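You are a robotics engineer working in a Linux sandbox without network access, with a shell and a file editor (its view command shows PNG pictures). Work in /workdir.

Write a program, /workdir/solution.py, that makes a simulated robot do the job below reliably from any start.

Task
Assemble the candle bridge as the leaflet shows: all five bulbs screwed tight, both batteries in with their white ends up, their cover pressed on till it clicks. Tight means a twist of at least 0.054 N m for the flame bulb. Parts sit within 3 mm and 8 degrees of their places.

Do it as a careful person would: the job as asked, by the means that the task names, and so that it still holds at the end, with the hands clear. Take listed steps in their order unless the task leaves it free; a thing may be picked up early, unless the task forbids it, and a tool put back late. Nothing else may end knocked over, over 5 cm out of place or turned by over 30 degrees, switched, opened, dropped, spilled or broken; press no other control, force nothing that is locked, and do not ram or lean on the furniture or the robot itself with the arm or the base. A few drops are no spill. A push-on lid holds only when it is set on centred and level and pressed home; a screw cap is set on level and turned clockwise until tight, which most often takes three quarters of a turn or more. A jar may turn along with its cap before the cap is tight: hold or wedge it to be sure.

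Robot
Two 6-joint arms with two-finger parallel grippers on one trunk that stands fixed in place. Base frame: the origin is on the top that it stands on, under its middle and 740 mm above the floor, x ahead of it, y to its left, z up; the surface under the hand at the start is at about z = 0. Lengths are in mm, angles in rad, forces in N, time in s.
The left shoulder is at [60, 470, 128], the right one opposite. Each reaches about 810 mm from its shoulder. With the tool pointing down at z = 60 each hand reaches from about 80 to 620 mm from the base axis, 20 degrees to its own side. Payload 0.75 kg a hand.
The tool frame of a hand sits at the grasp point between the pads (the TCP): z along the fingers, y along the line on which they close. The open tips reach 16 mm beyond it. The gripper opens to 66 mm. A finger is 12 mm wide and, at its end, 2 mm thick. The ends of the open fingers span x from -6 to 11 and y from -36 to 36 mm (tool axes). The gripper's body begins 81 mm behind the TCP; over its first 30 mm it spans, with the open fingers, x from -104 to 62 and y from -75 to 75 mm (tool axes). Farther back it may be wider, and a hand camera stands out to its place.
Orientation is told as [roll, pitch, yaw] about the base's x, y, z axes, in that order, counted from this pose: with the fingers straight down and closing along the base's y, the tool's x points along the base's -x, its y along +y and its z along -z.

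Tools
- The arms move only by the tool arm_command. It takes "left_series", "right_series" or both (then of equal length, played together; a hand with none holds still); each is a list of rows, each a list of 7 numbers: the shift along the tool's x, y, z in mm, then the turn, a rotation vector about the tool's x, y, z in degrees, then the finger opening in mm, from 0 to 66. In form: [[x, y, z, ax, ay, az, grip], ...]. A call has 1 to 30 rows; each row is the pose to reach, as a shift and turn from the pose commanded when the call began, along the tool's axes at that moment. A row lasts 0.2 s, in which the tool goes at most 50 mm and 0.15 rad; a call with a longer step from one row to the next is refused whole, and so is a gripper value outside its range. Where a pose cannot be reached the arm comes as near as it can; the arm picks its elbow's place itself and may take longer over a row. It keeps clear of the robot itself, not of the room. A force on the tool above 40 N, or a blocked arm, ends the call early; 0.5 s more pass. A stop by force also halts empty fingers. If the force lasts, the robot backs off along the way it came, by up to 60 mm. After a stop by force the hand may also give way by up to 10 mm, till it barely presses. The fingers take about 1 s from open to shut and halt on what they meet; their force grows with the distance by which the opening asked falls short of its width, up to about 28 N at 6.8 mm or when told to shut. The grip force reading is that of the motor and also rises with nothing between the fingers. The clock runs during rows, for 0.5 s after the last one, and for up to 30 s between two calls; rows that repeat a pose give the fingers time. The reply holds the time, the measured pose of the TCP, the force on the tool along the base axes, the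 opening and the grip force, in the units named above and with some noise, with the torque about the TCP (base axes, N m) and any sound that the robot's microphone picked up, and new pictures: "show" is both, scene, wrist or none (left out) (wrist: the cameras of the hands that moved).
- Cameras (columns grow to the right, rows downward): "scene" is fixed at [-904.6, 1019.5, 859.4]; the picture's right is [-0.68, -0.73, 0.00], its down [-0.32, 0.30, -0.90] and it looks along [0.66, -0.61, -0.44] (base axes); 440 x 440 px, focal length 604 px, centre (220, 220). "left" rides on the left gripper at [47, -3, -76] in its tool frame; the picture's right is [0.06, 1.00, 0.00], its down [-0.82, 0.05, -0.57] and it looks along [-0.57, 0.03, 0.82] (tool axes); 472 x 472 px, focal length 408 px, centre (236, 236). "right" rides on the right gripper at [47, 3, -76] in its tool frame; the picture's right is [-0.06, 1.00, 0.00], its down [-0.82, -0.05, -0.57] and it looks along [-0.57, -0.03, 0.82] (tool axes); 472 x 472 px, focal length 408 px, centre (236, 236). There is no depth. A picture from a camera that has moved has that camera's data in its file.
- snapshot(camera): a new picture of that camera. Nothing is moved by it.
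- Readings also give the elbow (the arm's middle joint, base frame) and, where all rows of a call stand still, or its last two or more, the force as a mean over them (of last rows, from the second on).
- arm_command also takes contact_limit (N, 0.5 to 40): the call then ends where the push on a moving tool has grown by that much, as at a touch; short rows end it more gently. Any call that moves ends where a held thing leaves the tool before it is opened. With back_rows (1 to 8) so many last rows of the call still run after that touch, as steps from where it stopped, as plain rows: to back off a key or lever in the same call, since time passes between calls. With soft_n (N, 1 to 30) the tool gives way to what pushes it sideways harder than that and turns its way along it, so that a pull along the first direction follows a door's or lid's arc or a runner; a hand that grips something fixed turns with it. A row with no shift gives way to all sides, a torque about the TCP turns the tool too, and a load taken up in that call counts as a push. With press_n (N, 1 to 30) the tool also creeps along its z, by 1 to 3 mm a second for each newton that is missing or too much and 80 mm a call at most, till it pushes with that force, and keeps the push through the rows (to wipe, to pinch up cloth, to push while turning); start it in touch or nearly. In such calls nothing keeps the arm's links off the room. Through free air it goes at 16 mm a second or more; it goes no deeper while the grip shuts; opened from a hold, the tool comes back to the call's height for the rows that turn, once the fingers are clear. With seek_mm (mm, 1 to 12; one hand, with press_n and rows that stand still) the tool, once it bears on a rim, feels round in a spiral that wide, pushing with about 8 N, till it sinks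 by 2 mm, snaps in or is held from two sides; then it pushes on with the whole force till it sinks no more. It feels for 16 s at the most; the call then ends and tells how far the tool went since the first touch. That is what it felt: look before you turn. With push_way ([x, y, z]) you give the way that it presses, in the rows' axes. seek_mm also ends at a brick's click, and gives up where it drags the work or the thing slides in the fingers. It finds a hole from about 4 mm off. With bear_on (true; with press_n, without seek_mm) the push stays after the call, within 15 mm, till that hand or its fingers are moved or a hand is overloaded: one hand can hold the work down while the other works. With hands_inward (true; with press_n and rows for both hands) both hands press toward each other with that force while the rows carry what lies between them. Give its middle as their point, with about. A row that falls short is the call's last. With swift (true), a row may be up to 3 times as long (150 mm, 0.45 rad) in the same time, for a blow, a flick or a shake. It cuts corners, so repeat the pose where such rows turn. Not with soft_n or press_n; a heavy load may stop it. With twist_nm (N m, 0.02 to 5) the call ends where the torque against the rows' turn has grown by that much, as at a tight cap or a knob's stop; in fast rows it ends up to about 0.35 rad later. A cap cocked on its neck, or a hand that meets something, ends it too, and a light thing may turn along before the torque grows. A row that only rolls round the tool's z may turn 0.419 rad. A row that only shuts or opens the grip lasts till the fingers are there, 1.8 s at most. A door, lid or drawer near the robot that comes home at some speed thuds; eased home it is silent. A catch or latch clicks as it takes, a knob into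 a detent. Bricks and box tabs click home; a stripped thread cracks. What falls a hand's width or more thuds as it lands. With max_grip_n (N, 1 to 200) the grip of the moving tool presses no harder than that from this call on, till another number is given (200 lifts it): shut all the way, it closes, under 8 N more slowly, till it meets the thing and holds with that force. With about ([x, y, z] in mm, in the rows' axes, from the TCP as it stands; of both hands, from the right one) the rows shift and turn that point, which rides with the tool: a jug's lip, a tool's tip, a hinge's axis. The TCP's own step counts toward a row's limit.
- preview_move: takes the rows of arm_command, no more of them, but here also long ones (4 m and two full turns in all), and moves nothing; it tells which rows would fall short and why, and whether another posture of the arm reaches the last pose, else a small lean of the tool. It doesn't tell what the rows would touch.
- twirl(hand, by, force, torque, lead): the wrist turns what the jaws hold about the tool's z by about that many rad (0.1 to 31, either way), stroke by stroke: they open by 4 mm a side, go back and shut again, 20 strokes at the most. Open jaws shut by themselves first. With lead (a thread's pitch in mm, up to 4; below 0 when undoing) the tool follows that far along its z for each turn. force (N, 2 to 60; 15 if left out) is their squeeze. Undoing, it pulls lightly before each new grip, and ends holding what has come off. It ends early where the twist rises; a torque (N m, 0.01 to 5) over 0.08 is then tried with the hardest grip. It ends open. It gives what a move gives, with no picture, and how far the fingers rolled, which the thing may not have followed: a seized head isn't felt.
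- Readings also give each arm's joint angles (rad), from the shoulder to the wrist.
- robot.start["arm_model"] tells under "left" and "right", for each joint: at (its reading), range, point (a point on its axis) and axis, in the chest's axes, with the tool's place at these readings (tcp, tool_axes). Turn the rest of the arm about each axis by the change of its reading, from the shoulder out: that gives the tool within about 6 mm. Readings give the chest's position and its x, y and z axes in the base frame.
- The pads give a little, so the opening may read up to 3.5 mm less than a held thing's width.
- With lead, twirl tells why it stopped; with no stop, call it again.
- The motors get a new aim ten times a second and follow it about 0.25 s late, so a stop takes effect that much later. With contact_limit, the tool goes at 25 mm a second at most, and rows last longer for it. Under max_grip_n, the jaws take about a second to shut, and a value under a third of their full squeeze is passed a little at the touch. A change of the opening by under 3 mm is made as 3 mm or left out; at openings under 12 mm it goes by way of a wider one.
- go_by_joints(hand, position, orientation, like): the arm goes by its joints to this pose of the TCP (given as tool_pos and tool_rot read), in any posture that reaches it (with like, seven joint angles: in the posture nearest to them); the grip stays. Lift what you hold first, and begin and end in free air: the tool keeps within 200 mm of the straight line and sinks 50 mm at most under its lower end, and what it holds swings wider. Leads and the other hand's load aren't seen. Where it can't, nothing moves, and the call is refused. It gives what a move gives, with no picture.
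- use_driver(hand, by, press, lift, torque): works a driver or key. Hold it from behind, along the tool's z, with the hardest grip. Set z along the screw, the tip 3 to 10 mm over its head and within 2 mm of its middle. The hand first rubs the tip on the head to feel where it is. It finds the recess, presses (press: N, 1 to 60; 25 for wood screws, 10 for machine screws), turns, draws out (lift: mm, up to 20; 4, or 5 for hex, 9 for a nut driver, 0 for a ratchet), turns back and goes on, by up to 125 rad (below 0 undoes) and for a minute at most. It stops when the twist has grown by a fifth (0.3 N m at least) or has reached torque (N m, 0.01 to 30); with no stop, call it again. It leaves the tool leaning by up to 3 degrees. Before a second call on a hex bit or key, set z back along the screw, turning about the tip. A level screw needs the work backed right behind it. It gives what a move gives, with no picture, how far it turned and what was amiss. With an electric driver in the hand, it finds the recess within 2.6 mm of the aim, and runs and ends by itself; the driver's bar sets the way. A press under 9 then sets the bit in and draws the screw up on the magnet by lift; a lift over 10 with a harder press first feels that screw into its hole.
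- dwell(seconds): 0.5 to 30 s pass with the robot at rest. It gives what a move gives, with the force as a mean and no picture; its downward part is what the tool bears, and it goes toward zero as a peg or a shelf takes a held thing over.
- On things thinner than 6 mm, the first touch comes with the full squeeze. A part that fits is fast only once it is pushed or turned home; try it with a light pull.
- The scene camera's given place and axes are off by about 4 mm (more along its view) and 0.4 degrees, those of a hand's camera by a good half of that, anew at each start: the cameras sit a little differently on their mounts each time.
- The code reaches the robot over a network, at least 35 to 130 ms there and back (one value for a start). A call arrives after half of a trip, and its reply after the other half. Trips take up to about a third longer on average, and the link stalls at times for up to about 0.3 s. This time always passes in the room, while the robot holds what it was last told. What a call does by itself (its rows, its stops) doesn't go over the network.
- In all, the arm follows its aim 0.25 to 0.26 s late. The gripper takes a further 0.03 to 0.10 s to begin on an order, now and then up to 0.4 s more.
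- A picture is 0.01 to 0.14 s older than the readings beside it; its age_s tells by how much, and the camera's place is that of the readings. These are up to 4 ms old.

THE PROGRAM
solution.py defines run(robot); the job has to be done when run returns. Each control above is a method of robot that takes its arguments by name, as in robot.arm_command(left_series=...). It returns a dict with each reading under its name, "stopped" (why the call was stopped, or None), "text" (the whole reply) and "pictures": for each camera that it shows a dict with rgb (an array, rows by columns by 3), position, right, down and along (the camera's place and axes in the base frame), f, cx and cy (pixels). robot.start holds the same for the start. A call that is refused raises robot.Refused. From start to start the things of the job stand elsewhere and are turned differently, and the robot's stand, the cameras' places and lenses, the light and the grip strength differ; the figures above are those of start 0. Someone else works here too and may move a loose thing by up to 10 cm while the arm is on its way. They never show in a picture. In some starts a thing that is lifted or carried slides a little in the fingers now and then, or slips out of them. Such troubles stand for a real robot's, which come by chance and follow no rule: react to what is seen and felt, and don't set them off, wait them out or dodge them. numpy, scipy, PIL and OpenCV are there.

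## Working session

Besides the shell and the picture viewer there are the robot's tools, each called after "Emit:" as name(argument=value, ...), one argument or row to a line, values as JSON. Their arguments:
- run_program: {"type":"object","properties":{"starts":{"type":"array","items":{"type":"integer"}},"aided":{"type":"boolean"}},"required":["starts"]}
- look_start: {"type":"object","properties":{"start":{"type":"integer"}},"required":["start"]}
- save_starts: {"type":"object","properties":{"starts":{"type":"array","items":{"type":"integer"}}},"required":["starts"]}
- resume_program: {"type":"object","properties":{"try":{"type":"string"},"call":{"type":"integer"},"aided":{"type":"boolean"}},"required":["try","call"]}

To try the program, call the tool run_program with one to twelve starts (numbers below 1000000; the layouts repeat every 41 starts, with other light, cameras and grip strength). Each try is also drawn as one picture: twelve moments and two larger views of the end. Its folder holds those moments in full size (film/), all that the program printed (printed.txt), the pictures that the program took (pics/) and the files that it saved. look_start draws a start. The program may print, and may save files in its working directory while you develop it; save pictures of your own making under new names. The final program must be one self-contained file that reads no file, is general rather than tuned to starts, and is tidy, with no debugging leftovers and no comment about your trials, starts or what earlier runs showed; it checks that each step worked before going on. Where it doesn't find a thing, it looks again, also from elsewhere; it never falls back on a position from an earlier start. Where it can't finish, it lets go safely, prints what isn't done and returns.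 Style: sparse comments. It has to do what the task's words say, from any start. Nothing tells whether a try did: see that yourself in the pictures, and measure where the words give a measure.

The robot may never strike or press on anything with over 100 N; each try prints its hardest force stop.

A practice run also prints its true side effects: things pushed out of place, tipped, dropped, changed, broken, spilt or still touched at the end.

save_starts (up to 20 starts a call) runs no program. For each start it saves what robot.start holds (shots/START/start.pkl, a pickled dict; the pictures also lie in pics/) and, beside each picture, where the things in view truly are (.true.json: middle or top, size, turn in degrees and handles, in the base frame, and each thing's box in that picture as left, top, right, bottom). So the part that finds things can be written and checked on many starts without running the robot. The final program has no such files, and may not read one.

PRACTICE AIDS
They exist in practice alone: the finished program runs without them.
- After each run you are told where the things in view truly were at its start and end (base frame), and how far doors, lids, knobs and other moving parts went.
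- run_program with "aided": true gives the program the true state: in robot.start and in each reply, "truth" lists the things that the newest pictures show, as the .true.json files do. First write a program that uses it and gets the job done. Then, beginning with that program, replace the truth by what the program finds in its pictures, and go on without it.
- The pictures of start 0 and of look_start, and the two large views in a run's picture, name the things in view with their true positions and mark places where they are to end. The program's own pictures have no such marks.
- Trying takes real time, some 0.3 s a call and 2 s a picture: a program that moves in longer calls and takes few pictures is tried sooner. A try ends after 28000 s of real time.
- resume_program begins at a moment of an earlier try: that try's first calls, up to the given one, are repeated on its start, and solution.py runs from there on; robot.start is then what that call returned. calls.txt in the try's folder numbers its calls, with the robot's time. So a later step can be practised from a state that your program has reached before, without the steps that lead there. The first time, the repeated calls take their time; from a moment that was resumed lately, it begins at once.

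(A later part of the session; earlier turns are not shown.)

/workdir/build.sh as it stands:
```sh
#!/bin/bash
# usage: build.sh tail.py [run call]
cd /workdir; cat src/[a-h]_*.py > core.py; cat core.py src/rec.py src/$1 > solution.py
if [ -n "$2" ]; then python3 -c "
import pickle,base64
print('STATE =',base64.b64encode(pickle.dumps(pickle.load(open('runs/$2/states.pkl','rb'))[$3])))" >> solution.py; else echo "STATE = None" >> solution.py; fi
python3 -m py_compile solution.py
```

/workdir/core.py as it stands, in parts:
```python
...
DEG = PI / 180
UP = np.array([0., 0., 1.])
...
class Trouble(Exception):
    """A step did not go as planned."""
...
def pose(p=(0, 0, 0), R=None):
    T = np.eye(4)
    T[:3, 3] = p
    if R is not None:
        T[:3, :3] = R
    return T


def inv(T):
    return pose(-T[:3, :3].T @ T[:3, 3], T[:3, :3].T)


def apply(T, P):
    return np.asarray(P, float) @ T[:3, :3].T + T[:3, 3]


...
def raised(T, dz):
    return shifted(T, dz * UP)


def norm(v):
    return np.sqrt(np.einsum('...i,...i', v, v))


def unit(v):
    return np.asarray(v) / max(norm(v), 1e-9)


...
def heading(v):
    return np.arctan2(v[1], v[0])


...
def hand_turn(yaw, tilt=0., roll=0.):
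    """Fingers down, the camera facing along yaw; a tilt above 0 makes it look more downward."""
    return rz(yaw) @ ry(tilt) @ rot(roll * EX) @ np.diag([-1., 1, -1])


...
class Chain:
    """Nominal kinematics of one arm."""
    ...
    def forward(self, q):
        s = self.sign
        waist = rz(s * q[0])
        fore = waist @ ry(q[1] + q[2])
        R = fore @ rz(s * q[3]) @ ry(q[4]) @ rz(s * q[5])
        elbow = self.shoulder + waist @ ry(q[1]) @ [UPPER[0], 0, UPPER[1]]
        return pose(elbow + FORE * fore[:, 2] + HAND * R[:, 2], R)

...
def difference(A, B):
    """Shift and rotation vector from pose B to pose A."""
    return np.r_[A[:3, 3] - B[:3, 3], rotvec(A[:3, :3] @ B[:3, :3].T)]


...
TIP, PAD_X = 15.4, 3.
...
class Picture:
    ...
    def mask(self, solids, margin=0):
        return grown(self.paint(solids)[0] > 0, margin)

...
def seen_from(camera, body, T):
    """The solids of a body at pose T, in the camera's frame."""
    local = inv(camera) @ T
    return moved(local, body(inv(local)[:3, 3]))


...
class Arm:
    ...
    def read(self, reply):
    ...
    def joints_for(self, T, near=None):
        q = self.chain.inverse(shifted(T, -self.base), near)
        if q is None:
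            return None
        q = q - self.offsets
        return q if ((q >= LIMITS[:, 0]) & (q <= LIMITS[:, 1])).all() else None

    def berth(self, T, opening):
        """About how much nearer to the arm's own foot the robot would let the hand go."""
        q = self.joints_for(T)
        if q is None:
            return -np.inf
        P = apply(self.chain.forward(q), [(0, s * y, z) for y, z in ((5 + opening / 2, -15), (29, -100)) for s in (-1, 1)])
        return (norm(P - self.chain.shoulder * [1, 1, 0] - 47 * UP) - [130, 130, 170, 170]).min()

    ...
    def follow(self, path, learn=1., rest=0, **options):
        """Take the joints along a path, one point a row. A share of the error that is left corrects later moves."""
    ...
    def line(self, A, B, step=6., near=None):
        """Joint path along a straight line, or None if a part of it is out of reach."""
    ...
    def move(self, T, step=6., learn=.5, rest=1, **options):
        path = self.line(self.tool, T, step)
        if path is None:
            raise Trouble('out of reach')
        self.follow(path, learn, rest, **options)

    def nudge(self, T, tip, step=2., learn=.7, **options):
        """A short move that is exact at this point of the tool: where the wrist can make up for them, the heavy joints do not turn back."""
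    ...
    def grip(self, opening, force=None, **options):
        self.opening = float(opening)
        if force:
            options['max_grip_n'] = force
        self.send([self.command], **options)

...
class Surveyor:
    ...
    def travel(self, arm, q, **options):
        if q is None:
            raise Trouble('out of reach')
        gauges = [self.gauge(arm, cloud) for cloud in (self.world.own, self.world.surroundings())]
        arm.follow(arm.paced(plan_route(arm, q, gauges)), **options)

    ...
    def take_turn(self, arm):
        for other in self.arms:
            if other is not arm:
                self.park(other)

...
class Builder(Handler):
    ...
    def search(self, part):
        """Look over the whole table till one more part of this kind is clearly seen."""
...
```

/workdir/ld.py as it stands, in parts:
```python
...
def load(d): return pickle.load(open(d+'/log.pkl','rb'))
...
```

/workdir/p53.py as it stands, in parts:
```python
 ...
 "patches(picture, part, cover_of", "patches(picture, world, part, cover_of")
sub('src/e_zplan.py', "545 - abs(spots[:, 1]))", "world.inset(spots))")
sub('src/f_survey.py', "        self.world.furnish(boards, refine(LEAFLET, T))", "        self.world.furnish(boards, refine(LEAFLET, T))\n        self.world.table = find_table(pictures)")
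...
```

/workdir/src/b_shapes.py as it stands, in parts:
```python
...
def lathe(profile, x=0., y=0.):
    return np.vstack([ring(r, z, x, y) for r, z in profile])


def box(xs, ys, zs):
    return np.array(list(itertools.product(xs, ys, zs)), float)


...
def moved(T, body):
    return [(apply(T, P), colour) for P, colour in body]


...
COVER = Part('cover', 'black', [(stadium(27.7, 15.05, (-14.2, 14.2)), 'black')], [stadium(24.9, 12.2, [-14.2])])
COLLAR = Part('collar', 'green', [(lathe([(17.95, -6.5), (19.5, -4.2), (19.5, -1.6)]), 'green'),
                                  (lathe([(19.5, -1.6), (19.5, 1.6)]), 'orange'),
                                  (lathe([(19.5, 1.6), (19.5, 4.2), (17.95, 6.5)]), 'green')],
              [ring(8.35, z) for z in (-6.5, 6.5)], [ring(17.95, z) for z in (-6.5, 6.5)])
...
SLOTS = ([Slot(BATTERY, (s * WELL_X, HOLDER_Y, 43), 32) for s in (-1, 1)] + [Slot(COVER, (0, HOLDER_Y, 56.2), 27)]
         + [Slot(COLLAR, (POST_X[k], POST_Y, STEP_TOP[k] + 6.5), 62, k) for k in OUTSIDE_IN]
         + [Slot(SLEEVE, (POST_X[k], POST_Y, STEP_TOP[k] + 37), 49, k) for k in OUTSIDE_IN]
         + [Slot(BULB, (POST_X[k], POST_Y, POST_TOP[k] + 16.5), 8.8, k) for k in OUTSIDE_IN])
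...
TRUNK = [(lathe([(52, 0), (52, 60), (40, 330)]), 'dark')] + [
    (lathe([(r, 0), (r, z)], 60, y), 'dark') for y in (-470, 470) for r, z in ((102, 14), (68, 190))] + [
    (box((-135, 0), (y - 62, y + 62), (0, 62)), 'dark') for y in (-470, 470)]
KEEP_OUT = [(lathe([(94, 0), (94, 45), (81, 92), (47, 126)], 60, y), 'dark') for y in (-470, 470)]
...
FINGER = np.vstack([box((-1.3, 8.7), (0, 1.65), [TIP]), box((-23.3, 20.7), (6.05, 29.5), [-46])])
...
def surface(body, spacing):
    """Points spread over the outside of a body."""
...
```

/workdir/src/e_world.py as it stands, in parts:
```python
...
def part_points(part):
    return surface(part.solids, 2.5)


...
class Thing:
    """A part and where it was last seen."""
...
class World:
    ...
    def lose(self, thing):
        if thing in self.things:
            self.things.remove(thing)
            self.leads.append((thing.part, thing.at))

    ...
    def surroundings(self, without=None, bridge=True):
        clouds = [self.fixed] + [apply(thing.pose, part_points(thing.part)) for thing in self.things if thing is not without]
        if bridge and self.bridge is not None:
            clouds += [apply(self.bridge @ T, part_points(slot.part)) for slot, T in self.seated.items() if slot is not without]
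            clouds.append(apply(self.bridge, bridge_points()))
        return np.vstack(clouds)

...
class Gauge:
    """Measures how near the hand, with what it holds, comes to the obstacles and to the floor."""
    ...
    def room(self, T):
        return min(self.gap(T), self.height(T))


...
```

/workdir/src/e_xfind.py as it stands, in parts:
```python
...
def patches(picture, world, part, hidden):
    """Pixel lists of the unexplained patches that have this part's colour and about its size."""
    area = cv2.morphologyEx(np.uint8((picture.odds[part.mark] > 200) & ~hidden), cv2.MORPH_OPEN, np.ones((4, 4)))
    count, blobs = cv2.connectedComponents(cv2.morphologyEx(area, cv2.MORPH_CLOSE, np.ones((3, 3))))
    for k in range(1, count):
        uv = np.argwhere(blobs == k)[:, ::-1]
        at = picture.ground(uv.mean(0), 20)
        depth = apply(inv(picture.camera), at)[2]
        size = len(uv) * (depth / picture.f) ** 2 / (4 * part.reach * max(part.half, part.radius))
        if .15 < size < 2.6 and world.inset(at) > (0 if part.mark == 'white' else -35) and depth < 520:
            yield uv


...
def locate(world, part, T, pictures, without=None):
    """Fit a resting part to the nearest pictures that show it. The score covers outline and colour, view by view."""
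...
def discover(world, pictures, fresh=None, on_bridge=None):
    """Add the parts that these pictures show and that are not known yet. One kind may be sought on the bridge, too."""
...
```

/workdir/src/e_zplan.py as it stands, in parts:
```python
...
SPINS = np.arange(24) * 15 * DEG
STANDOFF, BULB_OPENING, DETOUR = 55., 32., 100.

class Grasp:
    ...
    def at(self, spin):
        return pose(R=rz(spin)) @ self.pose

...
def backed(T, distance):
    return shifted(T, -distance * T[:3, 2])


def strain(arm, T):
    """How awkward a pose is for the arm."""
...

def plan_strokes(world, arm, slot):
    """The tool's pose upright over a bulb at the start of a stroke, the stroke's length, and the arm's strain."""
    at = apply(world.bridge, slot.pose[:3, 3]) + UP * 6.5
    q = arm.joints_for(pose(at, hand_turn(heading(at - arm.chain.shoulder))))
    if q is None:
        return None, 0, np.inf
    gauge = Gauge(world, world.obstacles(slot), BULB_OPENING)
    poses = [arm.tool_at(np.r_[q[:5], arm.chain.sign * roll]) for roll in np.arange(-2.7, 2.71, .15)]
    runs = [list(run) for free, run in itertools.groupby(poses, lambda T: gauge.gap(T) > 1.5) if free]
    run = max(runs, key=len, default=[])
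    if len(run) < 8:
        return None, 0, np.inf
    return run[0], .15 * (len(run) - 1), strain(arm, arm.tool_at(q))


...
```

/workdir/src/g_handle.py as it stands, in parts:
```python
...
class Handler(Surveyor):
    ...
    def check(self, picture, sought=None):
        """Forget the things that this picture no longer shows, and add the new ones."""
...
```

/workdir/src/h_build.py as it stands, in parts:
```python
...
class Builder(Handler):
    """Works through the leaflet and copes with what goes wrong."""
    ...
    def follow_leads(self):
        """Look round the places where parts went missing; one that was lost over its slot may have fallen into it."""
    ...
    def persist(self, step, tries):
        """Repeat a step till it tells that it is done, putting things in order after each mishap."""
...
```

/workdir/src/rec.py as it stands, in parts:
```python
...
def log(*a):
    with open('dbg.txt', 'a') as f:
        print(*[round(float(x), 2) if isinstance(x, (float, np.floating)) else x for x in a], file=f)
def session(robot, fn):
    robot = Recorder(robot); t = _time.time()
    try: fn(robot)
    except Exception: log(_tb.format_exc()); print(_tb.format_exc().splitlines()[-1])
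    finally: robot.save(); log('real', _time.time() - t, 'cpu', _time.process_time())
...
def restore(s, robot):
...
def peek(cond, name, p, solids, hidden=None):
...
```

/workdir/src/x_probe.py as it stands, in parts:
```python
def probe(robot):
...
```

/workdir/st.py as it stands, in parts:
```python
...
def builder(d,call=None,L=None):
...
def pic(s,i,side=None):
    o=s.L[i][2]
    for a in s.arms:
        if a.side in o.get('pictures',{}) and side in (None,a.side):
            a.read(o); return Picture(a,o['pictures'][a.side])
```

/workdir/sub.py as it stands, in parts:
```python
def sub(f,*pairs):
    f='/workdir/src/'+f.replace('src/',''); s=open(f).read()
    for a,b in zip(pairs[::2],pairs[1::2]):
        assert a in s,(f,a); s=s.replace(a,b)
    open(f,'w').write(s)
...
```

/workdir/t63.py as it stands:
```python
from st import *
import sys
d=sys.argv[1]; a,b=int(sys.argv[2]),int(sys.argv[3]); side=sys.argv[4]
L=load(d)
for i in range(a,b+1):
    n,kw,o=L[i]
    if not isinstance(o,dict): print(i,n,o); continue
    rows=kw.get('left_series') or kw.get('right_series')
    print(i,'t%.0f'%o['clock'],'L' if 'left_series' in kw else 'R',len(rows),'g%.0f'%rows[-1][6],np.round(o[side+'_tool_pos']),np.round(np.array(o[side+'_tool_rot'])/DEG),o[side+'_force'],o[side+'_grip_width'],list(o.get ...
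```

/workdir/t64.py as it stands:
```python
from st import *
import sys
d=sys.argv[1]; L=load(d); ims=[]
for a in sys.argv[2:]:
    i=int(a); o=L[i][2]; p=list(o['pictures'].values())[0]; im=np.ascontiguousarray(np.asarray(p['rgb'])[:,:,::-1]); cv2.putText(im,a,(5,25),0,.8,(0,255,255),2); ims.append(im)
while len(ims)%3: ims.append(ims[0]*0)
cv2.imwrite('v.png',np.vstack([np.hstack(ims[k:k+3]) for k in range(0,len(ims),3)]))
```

View /workdir/v.png

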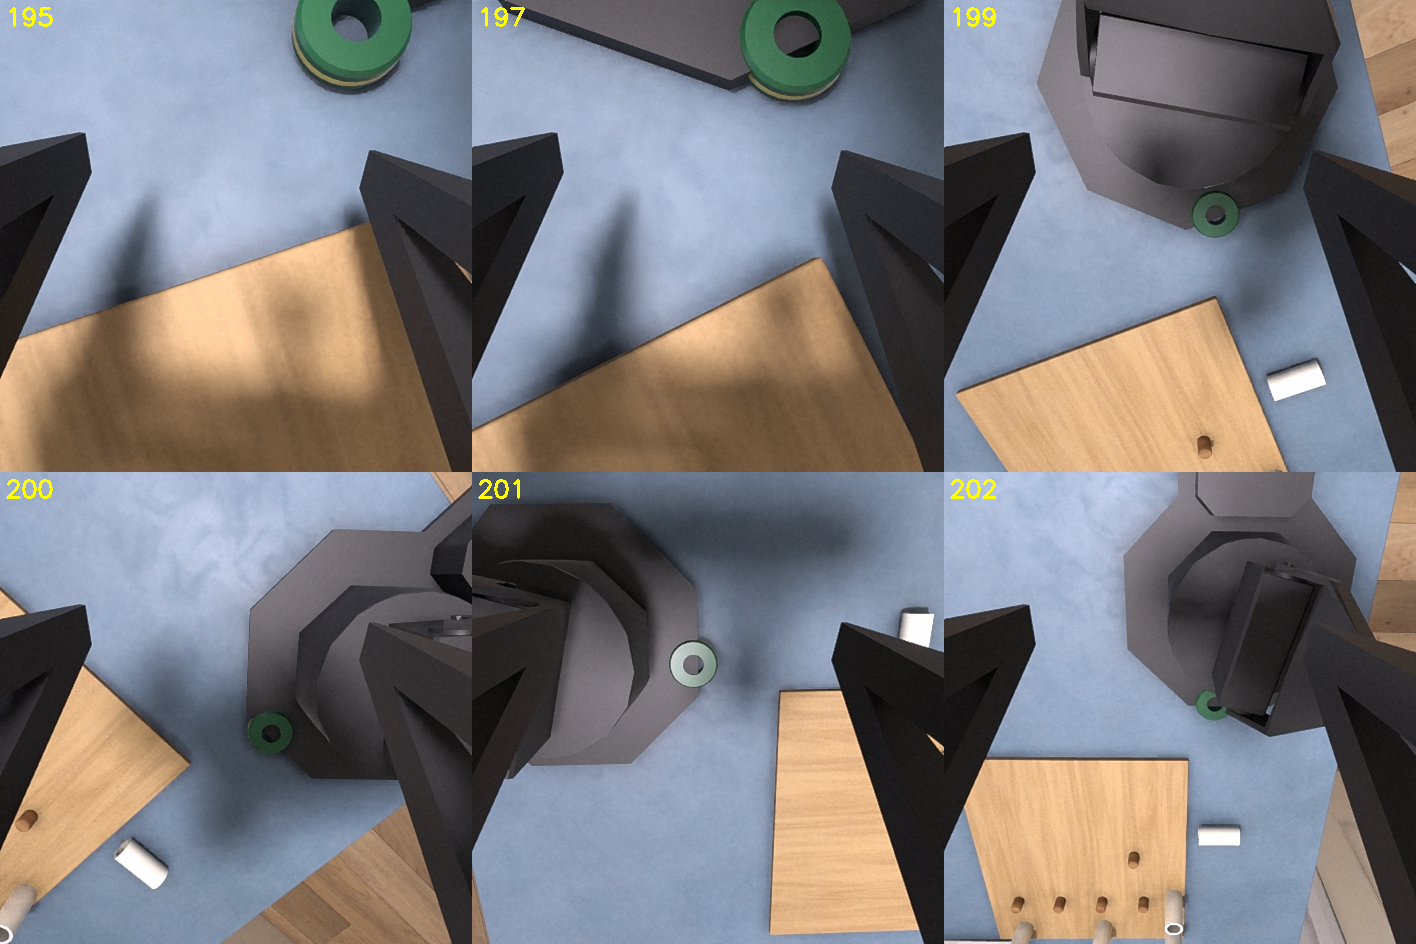

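```bash
cd /workdir; cat src/rec.py; cat src/x_probe.py; cat src/x_step.py; cat self11.py | head -50; grep -h "new bulb\|gone bulb\|thing bulb" runs/047_start447/dbg.txt | head -12
```

```text
import pickle as _pickle, time as _time, traceback as _tb
class Recorder:
    def __init__(s, robot):
        s._r = robot; s.start = robot.start; s.Refused = robot.Refused; s.log = [('start', {}, robot.start)]; s.states = {}; s.first = 0
    def __getattr__(s, name):
        def call(**kw):
            try: o = getattr(s._r, name)(**kw)
            except s.Refused as e:
                s.log.append((name, kw, str(e))); raise
            s.log.append((name, kw, o)); return o
        return call
    def save(s):
        _pickle.dump(s.log, open('log.pkl', 'wb')); _pickle.dump(s.states, open('states.pkl', 'wb'))
np.set_printoptions(precision=2, suppress=True, linewidth=170)
def log(*a):
    with open('dbg.txt', 'a') as f:
        print(*[round(float(x), 2) if isinstance(x, (float, np.floating)) else x for x in a], file=f)
def session(robot, fn):
    robot = Recorder(robot); t = _time.time()
    try: fn(robot)
    except Exception: log(_tb.format_exc()); print(_tb.format_exc().splitlines()[-1])
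    finally: robot.save(); log('real', _time.time() - t, 'cpu', _time.process_time())
def checkpoint(s, robot):
    w = s.world; n = len(robot.log) - 1 + robot.first
    st = dict(arms=[(a.errors, a.command, a.opening, a.held and PARTS.index(a.held.part), a.hold) for a in s.arms], bridge=w.bridge, boards=w.boards, table=w.table, leaflet=w.leaflet,
              things=[(PARTS.index(t.part), t.pose) for t in w.things], seated={SLOTS.index(k): T for k, T in w.seated.items()}, call=n, casts=[a.cast.copy() for a in s.arms])
    robot.states[n] = st; log('CHECKPOINT', n)
def restore(s, robot):
    import base64
    st = _pickle.loads(base64.b64decode(STATE)); w = s.world; robot.first = st['call']
    for a, (e, c, o, held, hold) in zip(s.arms, st['arms']):
        a.tune(e); a.calibrated = True; a.ways = np.ones(6); a.command, a.opening, a.hold = c, o, hold
        a.held = None if held is None else Thing(PARTS[held], pose())
    for a, c in zip(s.arms, st.get('casts', ())): a.cast = c
    w.table = st.get('table', np.array([(-60, -545), (640, 545)])); w.bridge = st['bridge']; w.furnish(st['boards'], st['leaflet'])
    w.things = [Thing(PARTS[k], T) for k, T in st['things']]; w.seated = {SLOTS[k]: T for k, T in st['seated'].items()}
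_peeks = []
def peek(cond, name, p, solids, hidden=None):
    if not cond or len(_peeks) > 60: return
    im = p.rgb[:, :, ::-1].astype(np.uint8).copy()
    X, u, n, own, other = p.contour(solids, p.hidden if hidden is None else hidden, 3)
    if len(u):
        sh, cl = p.edges(u, n, own, other, 2.5)
        for a, e, c in zip(u, sh, cl): cv2.circle(im, tuple(np.int32(a * 16)), 10, (0, 255, 0) if abs(e) < .8 and c > .15 else (255, 0, 255), -1, 16, 4)
    _peeks.append(name); f = 'peek_%02d_%s.png' % (len(_peeks), name); cv2.imwrite(f, im); log('      peek', f)
def probe(robot):
    rng = np.random.default_rng(1)
    out = []
    side = 'left'
    arm = Arm(robot, side)
    arm.follow(arm.paced([arm.joints_for(pose((230, 330, 200), hand_turn(-.7)))]), 0)
    for opening in (46., 4.):
        arm.grip(opening)
        start = arm.chain.forward(arm.command)
        n = 0
        while n < 330:
            way = arm.chain.sign * rng.uniform(-.3, 2.2)
            tilt, flip = rng.uniform(.2, 1.3), rng.random() < .3
            R = hand_turn(way + rng.normal(0, .25) + PI * flip, tilt * (-1 if flip else 1), rng.normal(0, .08))
            z = rng.uniform(3, 14)
            poses = [pose(arm.chain.shoulder * [1, 1, 0] + rz(way)[:, 0] * r + UP * z - TIP * R[:, 2], R) for r in np.r_[220, 180, 150, np.arange(130, 60, -2.7)]]
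            qs = [arm.chain.inverse(T) for T in poses]
            if any(q is None for q in qs) or abs(qs[0][5] - arm.q[5]) > 3.05 or abs(qs[0][5]) > 3: continue
            mid = arm.chain.forward((arm.q + qs[0]) / 2)
            rows = [inv(start) @ T for T in [mid] + poses]
            rows = [[float(v) for v in np.r_[T[:3, 3], rotvec(T[:3, :3]) / DEG, opening].round(3)] for T in rows]
            try:
                text = robot.preview_move(**{side + '_series': rows})['text']
            except robot.Refused as e:
                text = 'REFUSED ' + str(e)
            out.append((opening, np.array(qs), text))
            n += 1
    _pickle.dump(out, open('probe.pkl', 'wb'))
def run(robot): probe(robot)
def run(robot): session(robot, job)
def job(robot):
    a = Arm(robot, 'left')
    for q in ((15, 42, 42, 0, 92, 0), (10, 10, 100, 0, 70, 0)):
        q = np.array(q) * DEG; a.follow(a.paced([q + np.array([0, -3, -3, 0, 3, 0]) * DEG])); a.follow(a.paced([q])); T = a.tool
        def show(tag): log('%-6s' % tag, (a.q - q) / DEG, difference(a.tool, T)[:3])
        for k in range(8): a.send([a.command]); show('one')
        for k in range(5): a.send([a.command] * 6); show('six')
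        for k in range(5): a.send([a.command] * 2, contact_limit=39); show('limit')
        for k in range(4): a.read(robot.arm_command(right_series=[[0, 0, 0, 0, 0, 0, 66]], show='none')); show('other')
from self9 import *
tip=T[:,:3,3]+TIP*T[:,:3,2]; r=norm(tip[:,:2]); out=tip*[1,1,0]/r[:,None]
zo=(T[:,:3,2]*out).sum(1); m=(zo<.15)&(tip[:,2]<150)&(T[:,2,2]<-.45)
T,O=T[m],O[m]; print(m.sum())
L=pickle.load(open('runs/035_start37/log.pkl','rb')); ch=Chain('right'); M=np.diag([1,-1,1,1.]); X=[]
for i in range(593,len(L)):
    o=L[i][2]
    if any('out of reach' in k for k in o):
        X.append(M@shifted(ch.forward(np.delete(np.array(o['right_joint angles']),2)),-ch.shoulder*[1,1,0])@M)
X=np.array(X)
def cl(p,T,O):
    h,y1,z1,r1,y2,z2,r2,a=p; out=[]
    for s in(-1,1):
        for y,z,rho in((y1+a*O/200,z1,r1),(y2+0*O,z2,r2)):
            P=T[:,:3,3]+(s*y)[:,None]*T[:,:3,1]+z*T[:,:3,2]
            out.append(norm(P-[0,0,h])-rho)
    return np.min(out,0)
f=least_squares(lambda p:np.r_[cl(p,T,O),cl(p,X,66.+0*X[:,0,0])-3],[60,9,-15,135,24,-107,172,80],loss='soft_l1',f_scale=3)
print(f.x,np.percentile(cl(f.x,T,O),(0,2,10,50,90,98,100)),cl(f.x,X,66.+0*X[:,0,0]))
for p in([60,8,-15,136,26,-100,172,100],):
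    print(p,np.percentile(cl(p,T,O),(0,2,10,50,90,98,100)),cl(p,X,66.+0*X[:,0,0]))
thing bulb [ 219.86 -260.13   34.62] up 1.00 0.88
thing bulb [ 481.32 -313.04   36.28] up 1.00 0.89
thing bulb [ 298.68 -376.47   34.55] up 1.00 0.9
thing bulb [ 237.71 -458.97   34.74] up 1.00 0.94
thing bulb [ 148.72 -362.05    9.56] up -0.00 0.84
  gone bulb [ 148.72 -362.05    9.56] 0.0
```

```bash
cd /workdir; ls runs/*/probe.pkl; cat self9.py | head -30; python3 - <<'E'
import pickle,glob,re,numpy as np
from core import *
f=sorted(glob.glob('/workdir/runs/*/probe.pkl'))[-1]
D=pickle.load(open(f,'rb')); print(f,len(D)); print(D[0][2][:600])
E
```

```text
runs/031_start24/probe.pkl
runs/033_start23/probe.pkl
import pickle,numpy as np
from core import *
np.set_printoptions(precision=1,suppress=True,linewidth=200)
rows=pickle.load(open('self8.pkl','rb'))
T=np.array([r[3] for r in rows]); O=np.array([r[1] for r in rows]); Q=np.array([r[2] for r in rows])
def clear(p,K,T=T,O=O):
    cx,cy,a,b,z0,dz=p[:6]; out=[]
    for x,y,al,z,rho in p[6:].reshape(K,5):
        for s in(-1,1):
            P=T[:,:3,3]+x*T[:,:3,0]+(s*(y+al*O/200))[:,None]*T[:,:3,1]+z*T[:,:3,2]
            d=np.c_[np.maximum(abs(P[:,0]-cx)-a,0),np.maximum(abs(P[:,1]-cy)-b,0),np.maximum(P[:,2]-z0-dz,0)+np.maximum(z0-P[:,2],0)]
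            out.append(norm(d)-rho)
    return np.array(out)
if __name__=='__main__':
  rng=np.random.default_rng(0)
  for K in(1,2,3):
    best=None
    lo=np.r_[-50,-50,0,0,-50,0,np.tile([-70,0,-1,-220,20],K)]; hi=np.r_[50,50,60,60,150,150,np.tile([70,80,101,20,200],K)]
    for t in range(14):
        p=np.r_[0,0,rng.uniform(1,40,2),rng.uniform(0,80),rng.uniform(5,80),np.c_[rng.normal(0,15,K),rng.uniform(0,30,K),rng.uniform(0,100,K),np.r_[0,rng.uniform(-150,-20,K-1)],rng.uniform(60,110,K)].ravel()]
        f=least_squares(lambda p:np.r_[clear(p,K).min(0),p*.01],p,bounds=(lo,hi),loss='soft_l1',f_scale=2,max_nfev=60)
        if best is None or f.cost<best.cost: best=f
    r=clear(best.x,K); print(K,'%.0f'%best.cost,best.x[:6],best.x[6:].reshape(K,5),np.percentile(r.min(0),(0,2,10,50,90,98,100)),np.bincount(r.argmin(0)//2),flush=True)
    pickle.dump(best.x,open('self9_%d.pkl'%K,'wb'))
/workdir/runs/033_start23/probe.pkl 660
left hand would fall short: row 15, 16, 17, 18, 19, 20, 21, 22, 23, 24, 25, 26, 27, 28, 29, 30 (row 15: the arm would meet the robot's body; short by 5.0 mm and 0.0 rad; no clear posture reaches the last pose from here)
```

```bash
cd /workdir; python3 - <<'E'
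import pickle,glob,re,numpy as np
from core import *
np.set_printoptions(precision=0,suppress=True,linewidth=200)
D=pickle.load(open('/workdir/runs/033_start23/probe.pkl','rb')); ch=Chain('left'); rows=[]
for op,qs,text in D:
    m=re.search(r'\(row (\d+): the arm would meet the robot.s body; short by ([\d.]+) mm',text)
    if not m: continue
    k=int(m.group(1))-2
    if k<0: continue
    T=ch.forward(qs[k]); tip=T[:3,3]+TIP*T[:3,2]-ch.shoulder*[1,1,0]
    flip=T[2,0]<0
    P=apply(T,[(0,s*y,z) for y,z in((5+op/2,-15),(29,-100)) for s in(-1,1)])
    b=(norm(P-ch.shoulder*[1,1,0]-47*UP)-[130,130,170,170]).min()
    rows.append((op,flip,np.arccos(-T[2,2])/DEG,norm(tip[:2])+float(m.group(2)),tip[2],heading(tip)/DEG,b+float(m.group(2))))
R=np.array(rows)
for op in(46,4):
  for flip in(0,1):
    for t0 in range(10,80,10):
        m=(R[:,0]==op)&(R[:,1]==flip)&(R[:,2]>=t0)&(R[:,2]<t0+10)
        if m.sum(): print(op,flip,t0,m.sum(),np.percentile(R[m,3],(0,25,50,75,100)),'berth',np.percentile(R[m,6],(0,50,100)))
E
```

```text
46 0 10 37 [112. 122. 126. 130. 150.] berth [-10.   0.  11.]
46 0 20 59 [111. 115. 118. 121. 132.] berth [-8.  1.  7.]
46 0 30 54 [104. 113. 116. 119. 138.] berth [-5.  2. 17.]
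46 0 40 43 [ 98. 107. 111. 112. 118.] berth [-11.   1.   8.]
46 0 50 52 [ 94. 100. 103. 107. 119.] berth [-10.  -1.   8.]
46 0 60 38 [ 84.  93.  97. 102. 118.] berth [-16.  -3.   5.]
46 0 70 21 [ 69.  89.  95.  98. 224.] berth [-24.  -5. 117.]
46 1 10 4 [125. 126. 126. 127. 130.] berth [-2.  1.  2.]
46 1 20 3 [111. 119. 127. 129. 131.] berth [-7. -1.  2.]
46 1 30 3 [109. 110. 111. 119. 127.] berth [-8. -3.  3.]
46 1 40 1 [106. 106. 106. 106. 106.] berth [-3. -3. -3.]
46 1 50 2 [107. 111. 114. 118. 122.] berth [-2. -0.  1.]
46 1 60 1 [104. 104. 104. 104. 104.] berth [-5. -5. -5.]
4 0 10 41 [113. 123. 126. 130. 135.] berth [-8.  2.  7.]
4 0 20 56 [106. 116. 120. 122. 128.] berth [-11.   1.   6.]
4 0 30 49 [100. 113. 115. 117. 121.] berth [-13.   2.   7.]
4 0 40 46 [ 97. 106. 112. 115. 135.] berth [-11.   2.  10.]
4 0 50 46 [ 93.  99. 103. 107. 114.] berth [-12.  -2.   7.]
4 0 60 45 [ 83.  94.  98. 102. 110.] berth [-17.  -3.   5.]
4 0 70 13 [ 77.  82.  90.  95. 100.] berth [-18.  -7.  -2.]
4 1 10 5 [123. 124. 127. 130. 135.] berth [-6.  2.  4.]
4 1 20 6 [110. 112. 113. 117. 122.] berth [-8. -4.  1.]
4 1 30 4 [111. 112. 113. 114. 117.] berth [-4. -3.  1.]
4 1 50 2 [110. 110. 111. 111. 111.] berth [1. 2. 3.]
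4 1 60 2 [100. 100. 101. 101. 102.] berth [-2. -2. -2.]
```

```bash
cd /workdir; grep -n "gone bulb" -B6 -A6 runs/047_start447/dbg.txt | cut -c1-140 | head -30; grep -h "gone \|new " runs/0[3-5]*/dbg.txt | wc -l; python3 - <<'E'
import glob,re,numpy as np
n=0;runs=0
for f in sorted(glob.glob('/workdir/runs/0[3-5]*/dbg.txt')):
    t=open(f).read().split('\n')
    if not any(l.startswith('SLOT 0') for l in t): continue
    runs+=1
    for i,l in enumerate(t):
        m=re.match(r'\s*gone (\w+) \[(.*?)\]',l)
        if m:
            a=np.array(m.group(2).split(),float); b=None
            for l2 in t[i+1:i+12]:
                m2=re.match(r'\s*new '+m.group(1)+r' \[(.*?)\]',l2)
                if m2: b=np.array(m2.group(1).split(),float); break
            r=lambda p:np.hypot(p[0]-60,abs(p[1])-470)
            n+=1; print(f.split('/')[-2][4:],m.group(1),'%.0f'%r(a),'-' if b is None else '%.0f d%.0f'%(r(b),np.hypot(*(a-b)[:2])),end=' | ')
print(n,runs)
E
```

```text
409-    bridge 0.73 910 [-0.16 -0.15 -0.08 -0.04 -0.   -0.16]
410-    stroke [0.44 0.06 0.75] [-0.05 -0.84  0.32] [-0.05  0.02  0.03  0.06  0.08  0.09  0.12  0.22] 2.0 17.8
411-    bridge 0.63 852 [-1.18  0.12  0.49  0.26  0.29 -0.26]
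412-    seen bulb 0.77 77 4135 0.83 [ 0.13  0.07  0.37 -0.08 -0.18  0.  ]
413-CHECKPOINT 582
414-SLOT 17 bulb
415:  gone bulb [ 148.72 -362.05    9.56] 0.0
416-  pick bulb right [ 148.72 -362.05    9.56] up -0.00 lean 90 cost 28.4 score 0.0 121 [ 0.59  0.51 -0.16  0.05  0.14 -3.73]
417-      peek peek_06_pick.png
418-TROUBLE the bulb is not where it was pick
419-lead bulb [ 148.72 -362.05    9.56]
420-search bulb 0.7
421-TROUBLE no bulb can be taken choose
112
start22 sleeve 375 - | start23 collar 138 - | start23 sleeve 359 145 d247 | start23 sleeve 229 - | start27 collar 334 352 d39 | start27 collar 352 377 d44 | start29 collar 223 143 d84 | start33 cover 330 338 d76 | start35 cover 495 282 d652 | start37 collar 304 248 d79 | start123 collar 287 318 d38 | start123 collar 318 346 d33 | start160 collar 304 242 d63 | start306 bulb 455 - | start348 collar 484 516 d41 | start348 collar 516 550 d51 | start350 collar 394 385 d79 | start354 sleeve 563 - | start354 sleeve 387 - | start354 sleeve 263 390 d145 | start354 sleeve 390 - | start354 sleeve 283 373 d327 | start354 sleeve 373 387 d218 | start445 collar 386 374 d30 | start445 sleeve 411 408 d5 | start449 collar 348 366 d43 | start447 bulb 140 - | start463 collar 272 255 d65 | start468 sleeve 435 517 d86 | start508 cover 284 340 d57 | start512 collar 418 327 d91 | start540 collar 150 118 d46 | start540 collar 118 - | 33 104
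```

```bash
cd /workdir; python3 t63.py runs/047_start447 583 590 right | cut -c1-110; python3 t64.py runs/047_start447 583 585 586 2>&1 | tail -1
```

```text
583 t1118 R 16 g66 [ 161. -338.   72.] [-1. 33. 76.] [1.2, 0.7, 7.0] 65.6 ['right']  
584 t1122 R 14 g66 [ 162. -335.  162.] [-1. 33. 75.] [0.8, 2.3, -9.8] 65.6 []  
585 t1124 R 8 g66 [  92. -425.  246.] [-3. 20. 51.] [6.1, 7.1, 5.7] 65.6 ['right']  
586 t1127 R 12 g66 [ 179. -448.  251.] [  2.  20. 120.] [-6.1, -2.0, -6.4] 65.6 ['right']  
587 t1132 R 20 g66 [  77. -339.  245.] [ -3.  15. -17.] [-3.1, -10.9, -8.0] 65.6 ['right']  
588 t1137 R 20 g66 [ 166. -473.  327.] [  3.  19. 108.] [-0.7, -0.2, -9.9] 65.6 ['right']  
589 t1140 R 13 g66 [  56. -228.  208.] [-4. 12. 38.] [1.0, -1.7, 4.4] 65.6 ['right']  
590 t1143 R 8 g66 [ 210. -188.  209.] [-3. 11. 13.] [-8.5, -10.8, -6.6] 65.6 ['right']  
```

View /workdir/v.png

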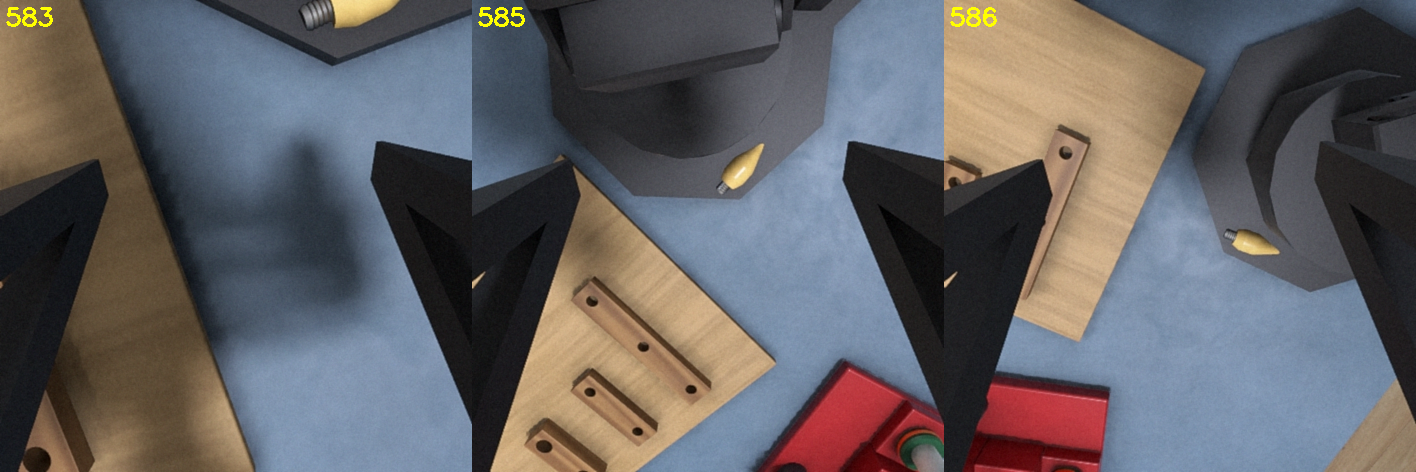

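```bash
cd /workdir; rm -rf src_bak_051; cp -r src src_bak_051; python3 - <<'E'
import glob,re,numpy as np
out=[]
for f in sorted(glob.glob('/workdir/runs/0[3-5]*/dbg.txt')):
    for l in open(f):
        m=re.match(r'thing (\w+) \[(.*?)\] up (\S+)',l)
        if m:
            p=np.array(m.group(2).split(),float); out.append((round(np.hypot(p[0]-60,abs(p[1])-470)),m.group(1),int(f.split('/')[-2].split('start')[1])%41,m.group(3)))
seen=set()
for o in sorted(out):
    if o[1:3] not in seen and len(seen)<14: seen.add(o[1:3]); print(o,end=' ')
E
echo; grep -n "TRUNK" src/*.py | cut -c1-150; grep -n "def pick" -A50 src/g_handle.py | cut -c1-190; grep -n "def fit" -A22 src/h_build.py | cut -c1-160; cat src/x_one.py src/x_cover.py; cat sub.py
```

```text
(131, 'bulb', 21, '1.00') (131, 'bulb', 23, '1.00') (134, 'bulb', 32, '1.00') (134, 'collar', 4, '0.99') (134, 'collar', 10, '1.00') (135, 'bulb', 0, '1.00') (136, 'bulb', 34, '1.00') (137, 'collar', 23, '1.00') (137, 'collar', 38, '1.00') (138, 'collar', 14, '1.00') (139, 'bulb', 37, '-0.00') (141, 'bulb', 24, '-0.01') (142, 'bulb', 1, '1.00') (146, 'collar', 15, '1.00') 
src/b_shapes.py:118:TRUNK = [(lathe([(52, 0), (52, 60), (40, 330)]), 'dark')] + [
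src/e_world.py:34:        self.own = surface(TRUNK + KEEP_OUT, 12.)
src/e_xfind.py:15:    bodies = [(pose(), TRUNK), (world.leaflet, LEAFLET), (world.bridge, bridge_body(apply(inv(world.bridge), camera[:3, 3])))]
82:    def pick(self, plan):
83-        arm, world, thing = plan.target.arm, self.world, plan.thing
84-        part, G = thing.part, plan.grasp.at(plan.spin)
85-        thing.pose = plan.start
86-        world.failures.append(plan.start @ G)
87-        self.take_turn(arm)
88-        arm.opening = 66.
89-        self.travel(arm, arm.joints_for(backed(thing.pose @ G, STANDOFF)), rest=1, show='wrist')
90-        picture = arm.picture()
91-        self.check(picture)
92-        fit = locate(world, part, thing.pose, [picture], thing)
93-        log('  pick', part.name, arm.side, thing.at, 'up %.2f' % thing.pose[2, 2], 'lean %.0f' % (plan.grasp.lean / DEG), 'cost', plan.cost, 'score', fit.score, fit.count, difference(fit.
94-        peek(fit.score < .6, 'pick', picture, seen_from(picture.camera, part.body, fit.pose))
95-        if thing not in world.things or fit.score < (.6 if part is COVER else .4):
96-            world.lose(thing)
97-            raise Trouble('the %s is not where it was' % part.name)
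98-        thing.pose = fit.pose
99-        T = thing.pose @ G
100-        if Site(world, arm, thing.pose, thing).rate(T, plan.opening, np.inf, 0) == np.inf:
101-            raise Trouble('the %s has to be taken another way' % part.name)
102-        arm.opening = plan.opening
103-        for distance in (26, 13):
104-            arm.move(backed(T, distance), 2.5 + distance / 4)
105-        for distance in (6, 0, 0, 0):
106-            error = arm.nudge(backed(T, distance), (0, 0, TIP))
107-            if (not distance and error[2] < 1.2) or arm.force[2] > 20:
108-                break
109-        log('    at', error * [1, 1, 1, 57, 57, 57], arm.force)
110-        if distance + error[2] > 3.5:
111-            raise Trouble('the fingers do not get down to the %s' % part.name)
112-        arm.grip(0, SQUEEZE[part])
113-        arm.hold = inv(arm.tool) @ thing.pose
114-        arm.hold[1, 3] = 0
115-        log('    grip', arm.width, arm.reply[arm.side + '_finger_force'])
116-        if not plan.grasp.fits(arm.width, 3):
117-            world.lose(thing)
118-            raise Trouble('the %s was missed' % part.name)
119-        arm.held, arm.grasp, arm.heard = thing, plan.grasp, ''
120-        world.things.remove(thing)
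121-        arm.move(shifted(arm.tool, 25 * UP + np.clip(25 - arm.berth(arm.tool, arm.width), 0, 25) * arm.outward()), 5, 0, 0)
122-        world.failures.pop()
123-
124-    def release(self, arm, rise=35):
125-        arm.relax()
126-        arm.grip(min(arm.width + 7.5, 66))
127-        arm.held = None
128-        if rise:
129-            arm.move(raised(arm.tool, rise), 6, show='wrist')
130-
131-    def lay_down(self, site):
132-        arm, thing = site.arm, site.arm.held
133:    def fit(self, slot):
134-        """Take one step toward filling the slot; tells whether it is done."""
135-        if slot not in self.world.seated:
136-            if self.worker.held is None:
137-                plan, direct = self.choose(slot)
138-                self.worker = plan.target.arm
139-                self.pick(plan)
140-                if not direct:
141-                    self.lay_down(plan.target)
142-                    return False
143-            self.place(self.worker, slot)
144-        if slot.part is BULB:
145-            self.worker = self.screw(self.worker, slot)
146-        height = self.inspect(self.worker, slot)
147-        if height > SEATED and slot.part not in (COVER, BULB):
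148-            self.reseat(self.worker, slot, height)
149-            height = self.inspect(self.worker, slot)
150-        if height > SEATED + 2:
151-            raise Trouble('the %s sits too high' % slot.part.name)
152-        return True
153-
154-    def persist(self, step, tries):
155-        """Repeat a step till it tells that it is done, putting things in order after each mishap."""
def run(robot): session(robot, job)
def job(robot):
    s = Handler(robot); w = s.world
    if STATE: restore(s, robot)
    else:
        pictures = s.calibrate()
        for arm in s.arms[::-1]: pictures += s.sweep(arm)
        s.find_furniture(pictures); discover(w, pictures)
        s.haul()
    for slot in [SLOTS[i] for i in (0, 1, 2, 3, 8, 13)]:
        if slot in w.seated: continue
        checkpoint(s, robot)
        targets = [Site(w, a, w.bridge @ slot.pose, None, slot.entry + 10) for a in s.arms]
        plan, thing = min(((plan_transfer(w, t, targets), t) for t in w.things if t.part is slot.part), key=lambda p: p[0].cost)
        s.pick(thing, plan); T = s.insert(plan, slot); arm = plan.arm
        if slot.part is COVER:
            q = arm.q
            for f in (8, 12, 16, 20, 24, 28, 32):
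                ok = arm.send([arm.pushing(q, f)] * 3); log('press', f, difference(arm.tool, T) * [1, 1, 1, 57, 57, 57], arm.force, *sounds(arm.reply))
                if not ok or sounds(arm.reply): break
        if slot.part is BULB:
            checkpoint(s, robot); screw(s, robot, arm, T)
        s.release(plan); w.seated[slot] = slot.pose
def screw(s, robot, arm, T):
    turned = 0; q = arm.q.copy()
    for stroke, force in enumerate((16, 16, 16, 28)):
        arm.grip(0, force)
        while q[5] < 2.5:
            q[5] += .4; turned += .4; c = arm.pushing(q, 3); arm.send([c + np.array([0, 0, 0, 0, 0, d]) for d in (-.2, 0, 0)])
            log('turn %.1f' % turned, 'z %.1f' % (arm.tool[2, 3] - T[2, 3]), 'lag %.2f' % ((q[5] - arm.q[5]) / DEG), arm.reply['right_ft_torque'][2], arm.width, *sounds(arm.reply))
        arm.relax(); arm.grip(28, show='wrist'); log([t for t in arm.reply.get('truth', []) if t['name'] == 'flame bulb' and t['centre'][2] > 80])
        q = arm.q.copy(); q[5] = -1.2; arm.follow(arm.paced([q]), 0)
_run = run
_log = log
def log(*a):
    _log(*a)
    if a[:2] == ('SLOT', 3): raise Trouble('enough')
def run(robot): session(robot, _run)
def sub(f,*pairs):
    f='/workdir/src/'+f.replace('src/',''); s=open(f).read()
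    for a,b in zip(pairs[::2],pairs[1::2]):
        assert a in s,(f,a); s=s.replace(a,b)
    open(f,'w').write(s)
def cut(f,a,b,new):
    f='/workdir/src/'+f.replace('src/',''); s=open(f).read(); i=s.index(a); j=s.index(b,i+1) if b else len(s)
    open(f,'w').write(s[:i]+new+s[j:])
```

```bash
cd /workdir; python3 - <<'E'
from sub import *
sub('b_shapes.py',"""TRUNK = [(lathe([(52, 0), (52, 60), (40, 330)]), 'dark')] + [
    (lathe([(r, 0), (r, z)], 60, y), 'dark') for y in (-470, 470) for r, z in ((102, 14), (68, 190))] + [
    (box((-135, 0), (y - 62, y + 62), (0, 62)), 'dark') for y in (-470, 470)]
""","""TRUNK = [(lathe([(52, 0), (52, 60), (40, 330)]), 'dark')] + [
    (P, 'dark') for y in (-470, 470) for P in (lathe([(68, 0), (68, 190)], 60, y), box((-135, 0), (y - 62, y + 62), (0, 62)))]
FOOT_PLATES = [(lathe([(102, 0), (102, 14)], 60, y), 'dark') for y in (-470, 470)]
""")
sub('e_world.py',"surface(TRUNK + KEEP_OUT, 12.)","surface(TRUNK + FOOT_PLATES + KEEP_OUT, 12.)")
sub('e_xfind.py','''about its size."""
''','''about its size."""
    if part is COVER:
        hidden = hidden | picture.mask(moved(inv(picture.camera), FOOT_PLATES), 5)
''')
sub('e_zplan.py','''def plan_strokes(world, arm, slot):''','''def plan_drag(world, arm, thing):
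    """The tool's poses before and after its fingertips draw a part by its top away from the arm's foot."""
    out = unit((thing.at - arm.chain.shoulder) * [1, 1, 0])
    P = apply(thing.pose, part_points(thing.part))
    top = P[P[:, 2] > P[:, 2].max() - .5]
    spot = top[top @ out > (top @ out).max() - 3.5].mean(0)
    gauge = Gauge(world, world.surroundings(thing), DRAG_OPENING)
    for tilt, turn in itertools.product(np.arange(52, 20, -3) * DEG, (0, .3, -.3)):
        R = hand_turn(heading(out) + turn, tilt)
        way = [pose(spot + distance * out - R @ [FINGER[0, 0], 0, TIP], R) for distance in (0, 20, 40)]
        if all(strain(arm, T) < np.inf and gauge.room(T) > 2 for T in way):
            return way[0], way[-1]
    raise Trouble('the %s lies too near the arm' % thing.part.name)


def plan_strokes(world, arm, slot):''',
"STANDOFF, BULB_OPENING, DETOUR = 55., 32., 100.","STANDOFF, BULB_OPENING, DRAG_OPENING, DETOUR = 55., 32., 6., 100.")
s=open('src/g_handle.py').read()
a=s.index("    def pick(self, plan):"); b=s.index("        T = thing.pose @ G\n")
s=s[:a]+'''    def approach(self, arm, thing, T):
        """Bring the open hand to just short of this pose, and look where the part lies now."""
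        world, part = self.world, thing.part
        self.take_turn(arm)
        arm.opening = 66.
        self.travel(arm, arm.joints_for(backed(T, STANDOFF)), rest=1, show='wrist')
        picture = arm.picture()
        self.check(picture)
        fit = locate(world, part, thing.pose, [picture], thing)
        log('    score', fit.score, fit.count, difference(fit.pose, thing.pose) * [1, 1, 1, 57, 57, 57])
        peek(fit.score < .6, 'pick', picture, seen_from(picture.camera, part.body, fit.pose))
        if thing not in world.things or fit.score < (.6 if part is COVER else .4):
            world.lose(thing)
            raise Trouble('the %s is not where it was' % part.name)
        thing.pose = fit.pose

    def drag(self, arm, thing):
        """Draw a part that lies too near the arm's foot to be grasped out into the open."""
        log('NOTE drag', thing.part.name, thing.at)
        self.approach(arm, thing, plan_drag(self.world, arm, thing)[0])
        start, end = plan_drag(self.world, arm, thing)
        self.world.lose(thing)
        arm.grip(DRAG_OPENING)
        arm.move(raised(backed(start, 20), 8))
        with contextlib.suppress(Trouble):
            for height in (8, 2, -3):
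                arm.nudge(raised(start, height), (0, 0, TIP), learn=.5 * (height > 0))
                log('NOTE drag at', difference(arm.tool, start) * [1, 1, 1, 57, 57, 57], arm.force, arm.berth(start, 6))
        arm.follow(arm.line(raised(start, -4), raised(end, -4), 3), 0)
        log('NOTE drag end', difference(arm.tool, end) * [1, 1, 1, 57, 57, 57], arm.force)
        arm.move(raised(arm.tool, 35))
        arm.grip(66)

    def pick(self, plan):
        arm, world, thing = plan.target.arm, self.world, plan.thing
        part, G = thing.part, plan.grasp.at(plan.spin)
        thing.pose = plan.start
        world.failures.append(plan.start @ G)
        log('  pick', part.name, arm.side, thing.at, 'up %.2f' % thing.pose[2, 2], 'lean %.0f' % (plan.grasp.lean / DEG), 'cost', plan.cost)
        self.approach(arm, thing, plan.start @ G)
'''+s[b:]
open('src/g_handle.py','w').write(s)
sub('h_build.py',"""        if slot not in self.world.seated:
            if self.worker.held is None:
                plan, direct""","""        if slot not in self.world.seated:
            if self.worker.held is None:
                for thing, arm in itertools.product(self.world.things, self.arms):
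                    if thing.part is slot.part and norm((thing.at - arm.chain.shoulder)[:2]) < 122:
                        self.drag(arm, thing)
                        self.follow_leads()
                        return False
                plan, direct""")
E
cat > src/x_resume.py <<'E'
def run(robot): session(robot, job)
def job(robot):
    s = Builder(robot); restore(s, robot); w = s.world
    try:
        for slot in SLOTS[:8]:
            if slot not in w.seated: s.persist(lambda: s.fit(slot), 8)
        print('done')
    except Trouble as t: print(t)
E
./build.sh x_all.py; python3 - <<'E'
from st import *
np.set_printoptions(precision=1,suppress=True)
d='runs/051_start540'; s=builder(d,193); w=s.world
w.things=[t for t in w.things if t.part is not COLLAR]
for c in (197,199,200,201,202):
    w.things=[t for t in w.things if t.part is not COLLAR]
    p=pic(s,c); discover(w,[p]); print(c,[(t.at,round(t.score,2)) for t in w.things if t.part is COLLAR])
t=Thing(COLLAR,pose((159,455,6.5))); w.things.append(t); a=s.arms[0]
A,B=plan_drag(w,a,t); print(A[:3,3],np.arccos(-A[2,2])/DEG,a.berth(A,6),a.berth(raised(A,-3),6),a.berth(raised(A,8),6))
E
```

```text
197 [(array([160.3, 455.3,   6.7]), np.float64(0.76))]
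199 []
200 [(array([159. , 456.2,   6.3]), np.float64(0.84))]
201 [(array([159. , 455.6,   6.2]), np.float64(0.82))]
202 []
[182.6 450.5  26.1] 37.0 1.8051241699300533 2.021308336720125 1.560149843915326
```

```bash
cd /workdir; ./build.sh x_resume.py 051_start540 193
```

```text
(no output)
```

Emit:
resume_program(
  try="051_start540",
  call=193,
)

```text
start 540: the program ran to its end; ended at 619 s after 53 calls; force stops 0; side effects: none; picture: runs/052_start540/film.png
truly, at the start (base frame, mm): candle bridge middle [287.0, -5.0, 64.0], turned -36.0 degrees; candle collar middle [287.0, 390.0, 15.0], turned -174.0 degrees; candle sleeve middle [497.0, 415.0, 32.0], turned 91.0 degrees; candle collar middle [173.0, 373.0, 7.0], turned -156.0 degrees; candle sleeve middle [335.0, 468.0, 11.0], turned 180.0 degrees; candle collar middle [217.0, 255.0, 11.0], turned -15.0 degrees; candle sleeve middle [501.0, 319.0, 32.0], turned -126.0 degrees; candle collar middle [390.0, 435.0, 13.0], turned -108.0 degrees; candle sleeve middle [442.0, 415.0, 32.0], turned -113.0 degrees; candle collar middle [401.0, 183.0, 15.0], turned -168.0 degrees; candle sleeve middle [504.0, 210.0, 32.0], turned 137.0 degrees; battery middle [476.0, -397.0, 33.0], turned 34.0 degrees; flame bulb middle [223.0, -376.0, 34.0], turned 37.0 degrees; flame bulb middle [173.0, -220.0, 9.0], turned 87.0 degrees; flame bulb middle [251.0, -329.0, 34.0], turned -79.0 degrees; flame bulb middle [490.0, -288.0, 34.0], turned -16.0 degrees
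truly, at the end (base frame, mm): candle bridge middle [250.0, -85.0, 64.0], turned 14.0 degrees; candle collar middle [188.0, -70.0, 55.0], turned -23.0 degrees; candle sleeve middle [497.0, 415.0, 32.0], turned 91.0 degrees; candle collar middle [159.0, 455.0, 7.0], turned -120.0 degrees; candle sleeve middle [335.0, 468.0, 11.0], turned 180.0 degrees; candle collar middle [297.0, -43.0, 55.0], turned -140.0 degrees; candle sleeve middle [501.0, 319.0, 32.0], turned -126.0 degrees; candle collar middle [352.0, -30.0, 37.0], turned 3.0 degrees; candle sleeve middle [442.0, 415.0, 32.0], turned -113.0 degrees; candle collar middle [134.0, -83.0, 37.0], turned 157.0 degrees; candle sleeve middle [504.0, 210.0, 32.0], turned 137.0 degrees; flame bulb middle [223.0, -376.0, 34.0], turned 37.0 degrees; flame bulb middle [173.0, -220.0, 9.0], turned 87.0 degrees; flame bulb middle [251.0, -329.0, 34.0], turned -79.0 degrees; flame bulb middle [337.0, -316.0, 34.0], turned -40.0 degrees; flame bulb middle [490.0, -288.0, 34.0], turned -16.0 degrees
left hand out of reach, approached as far as the arm can
```

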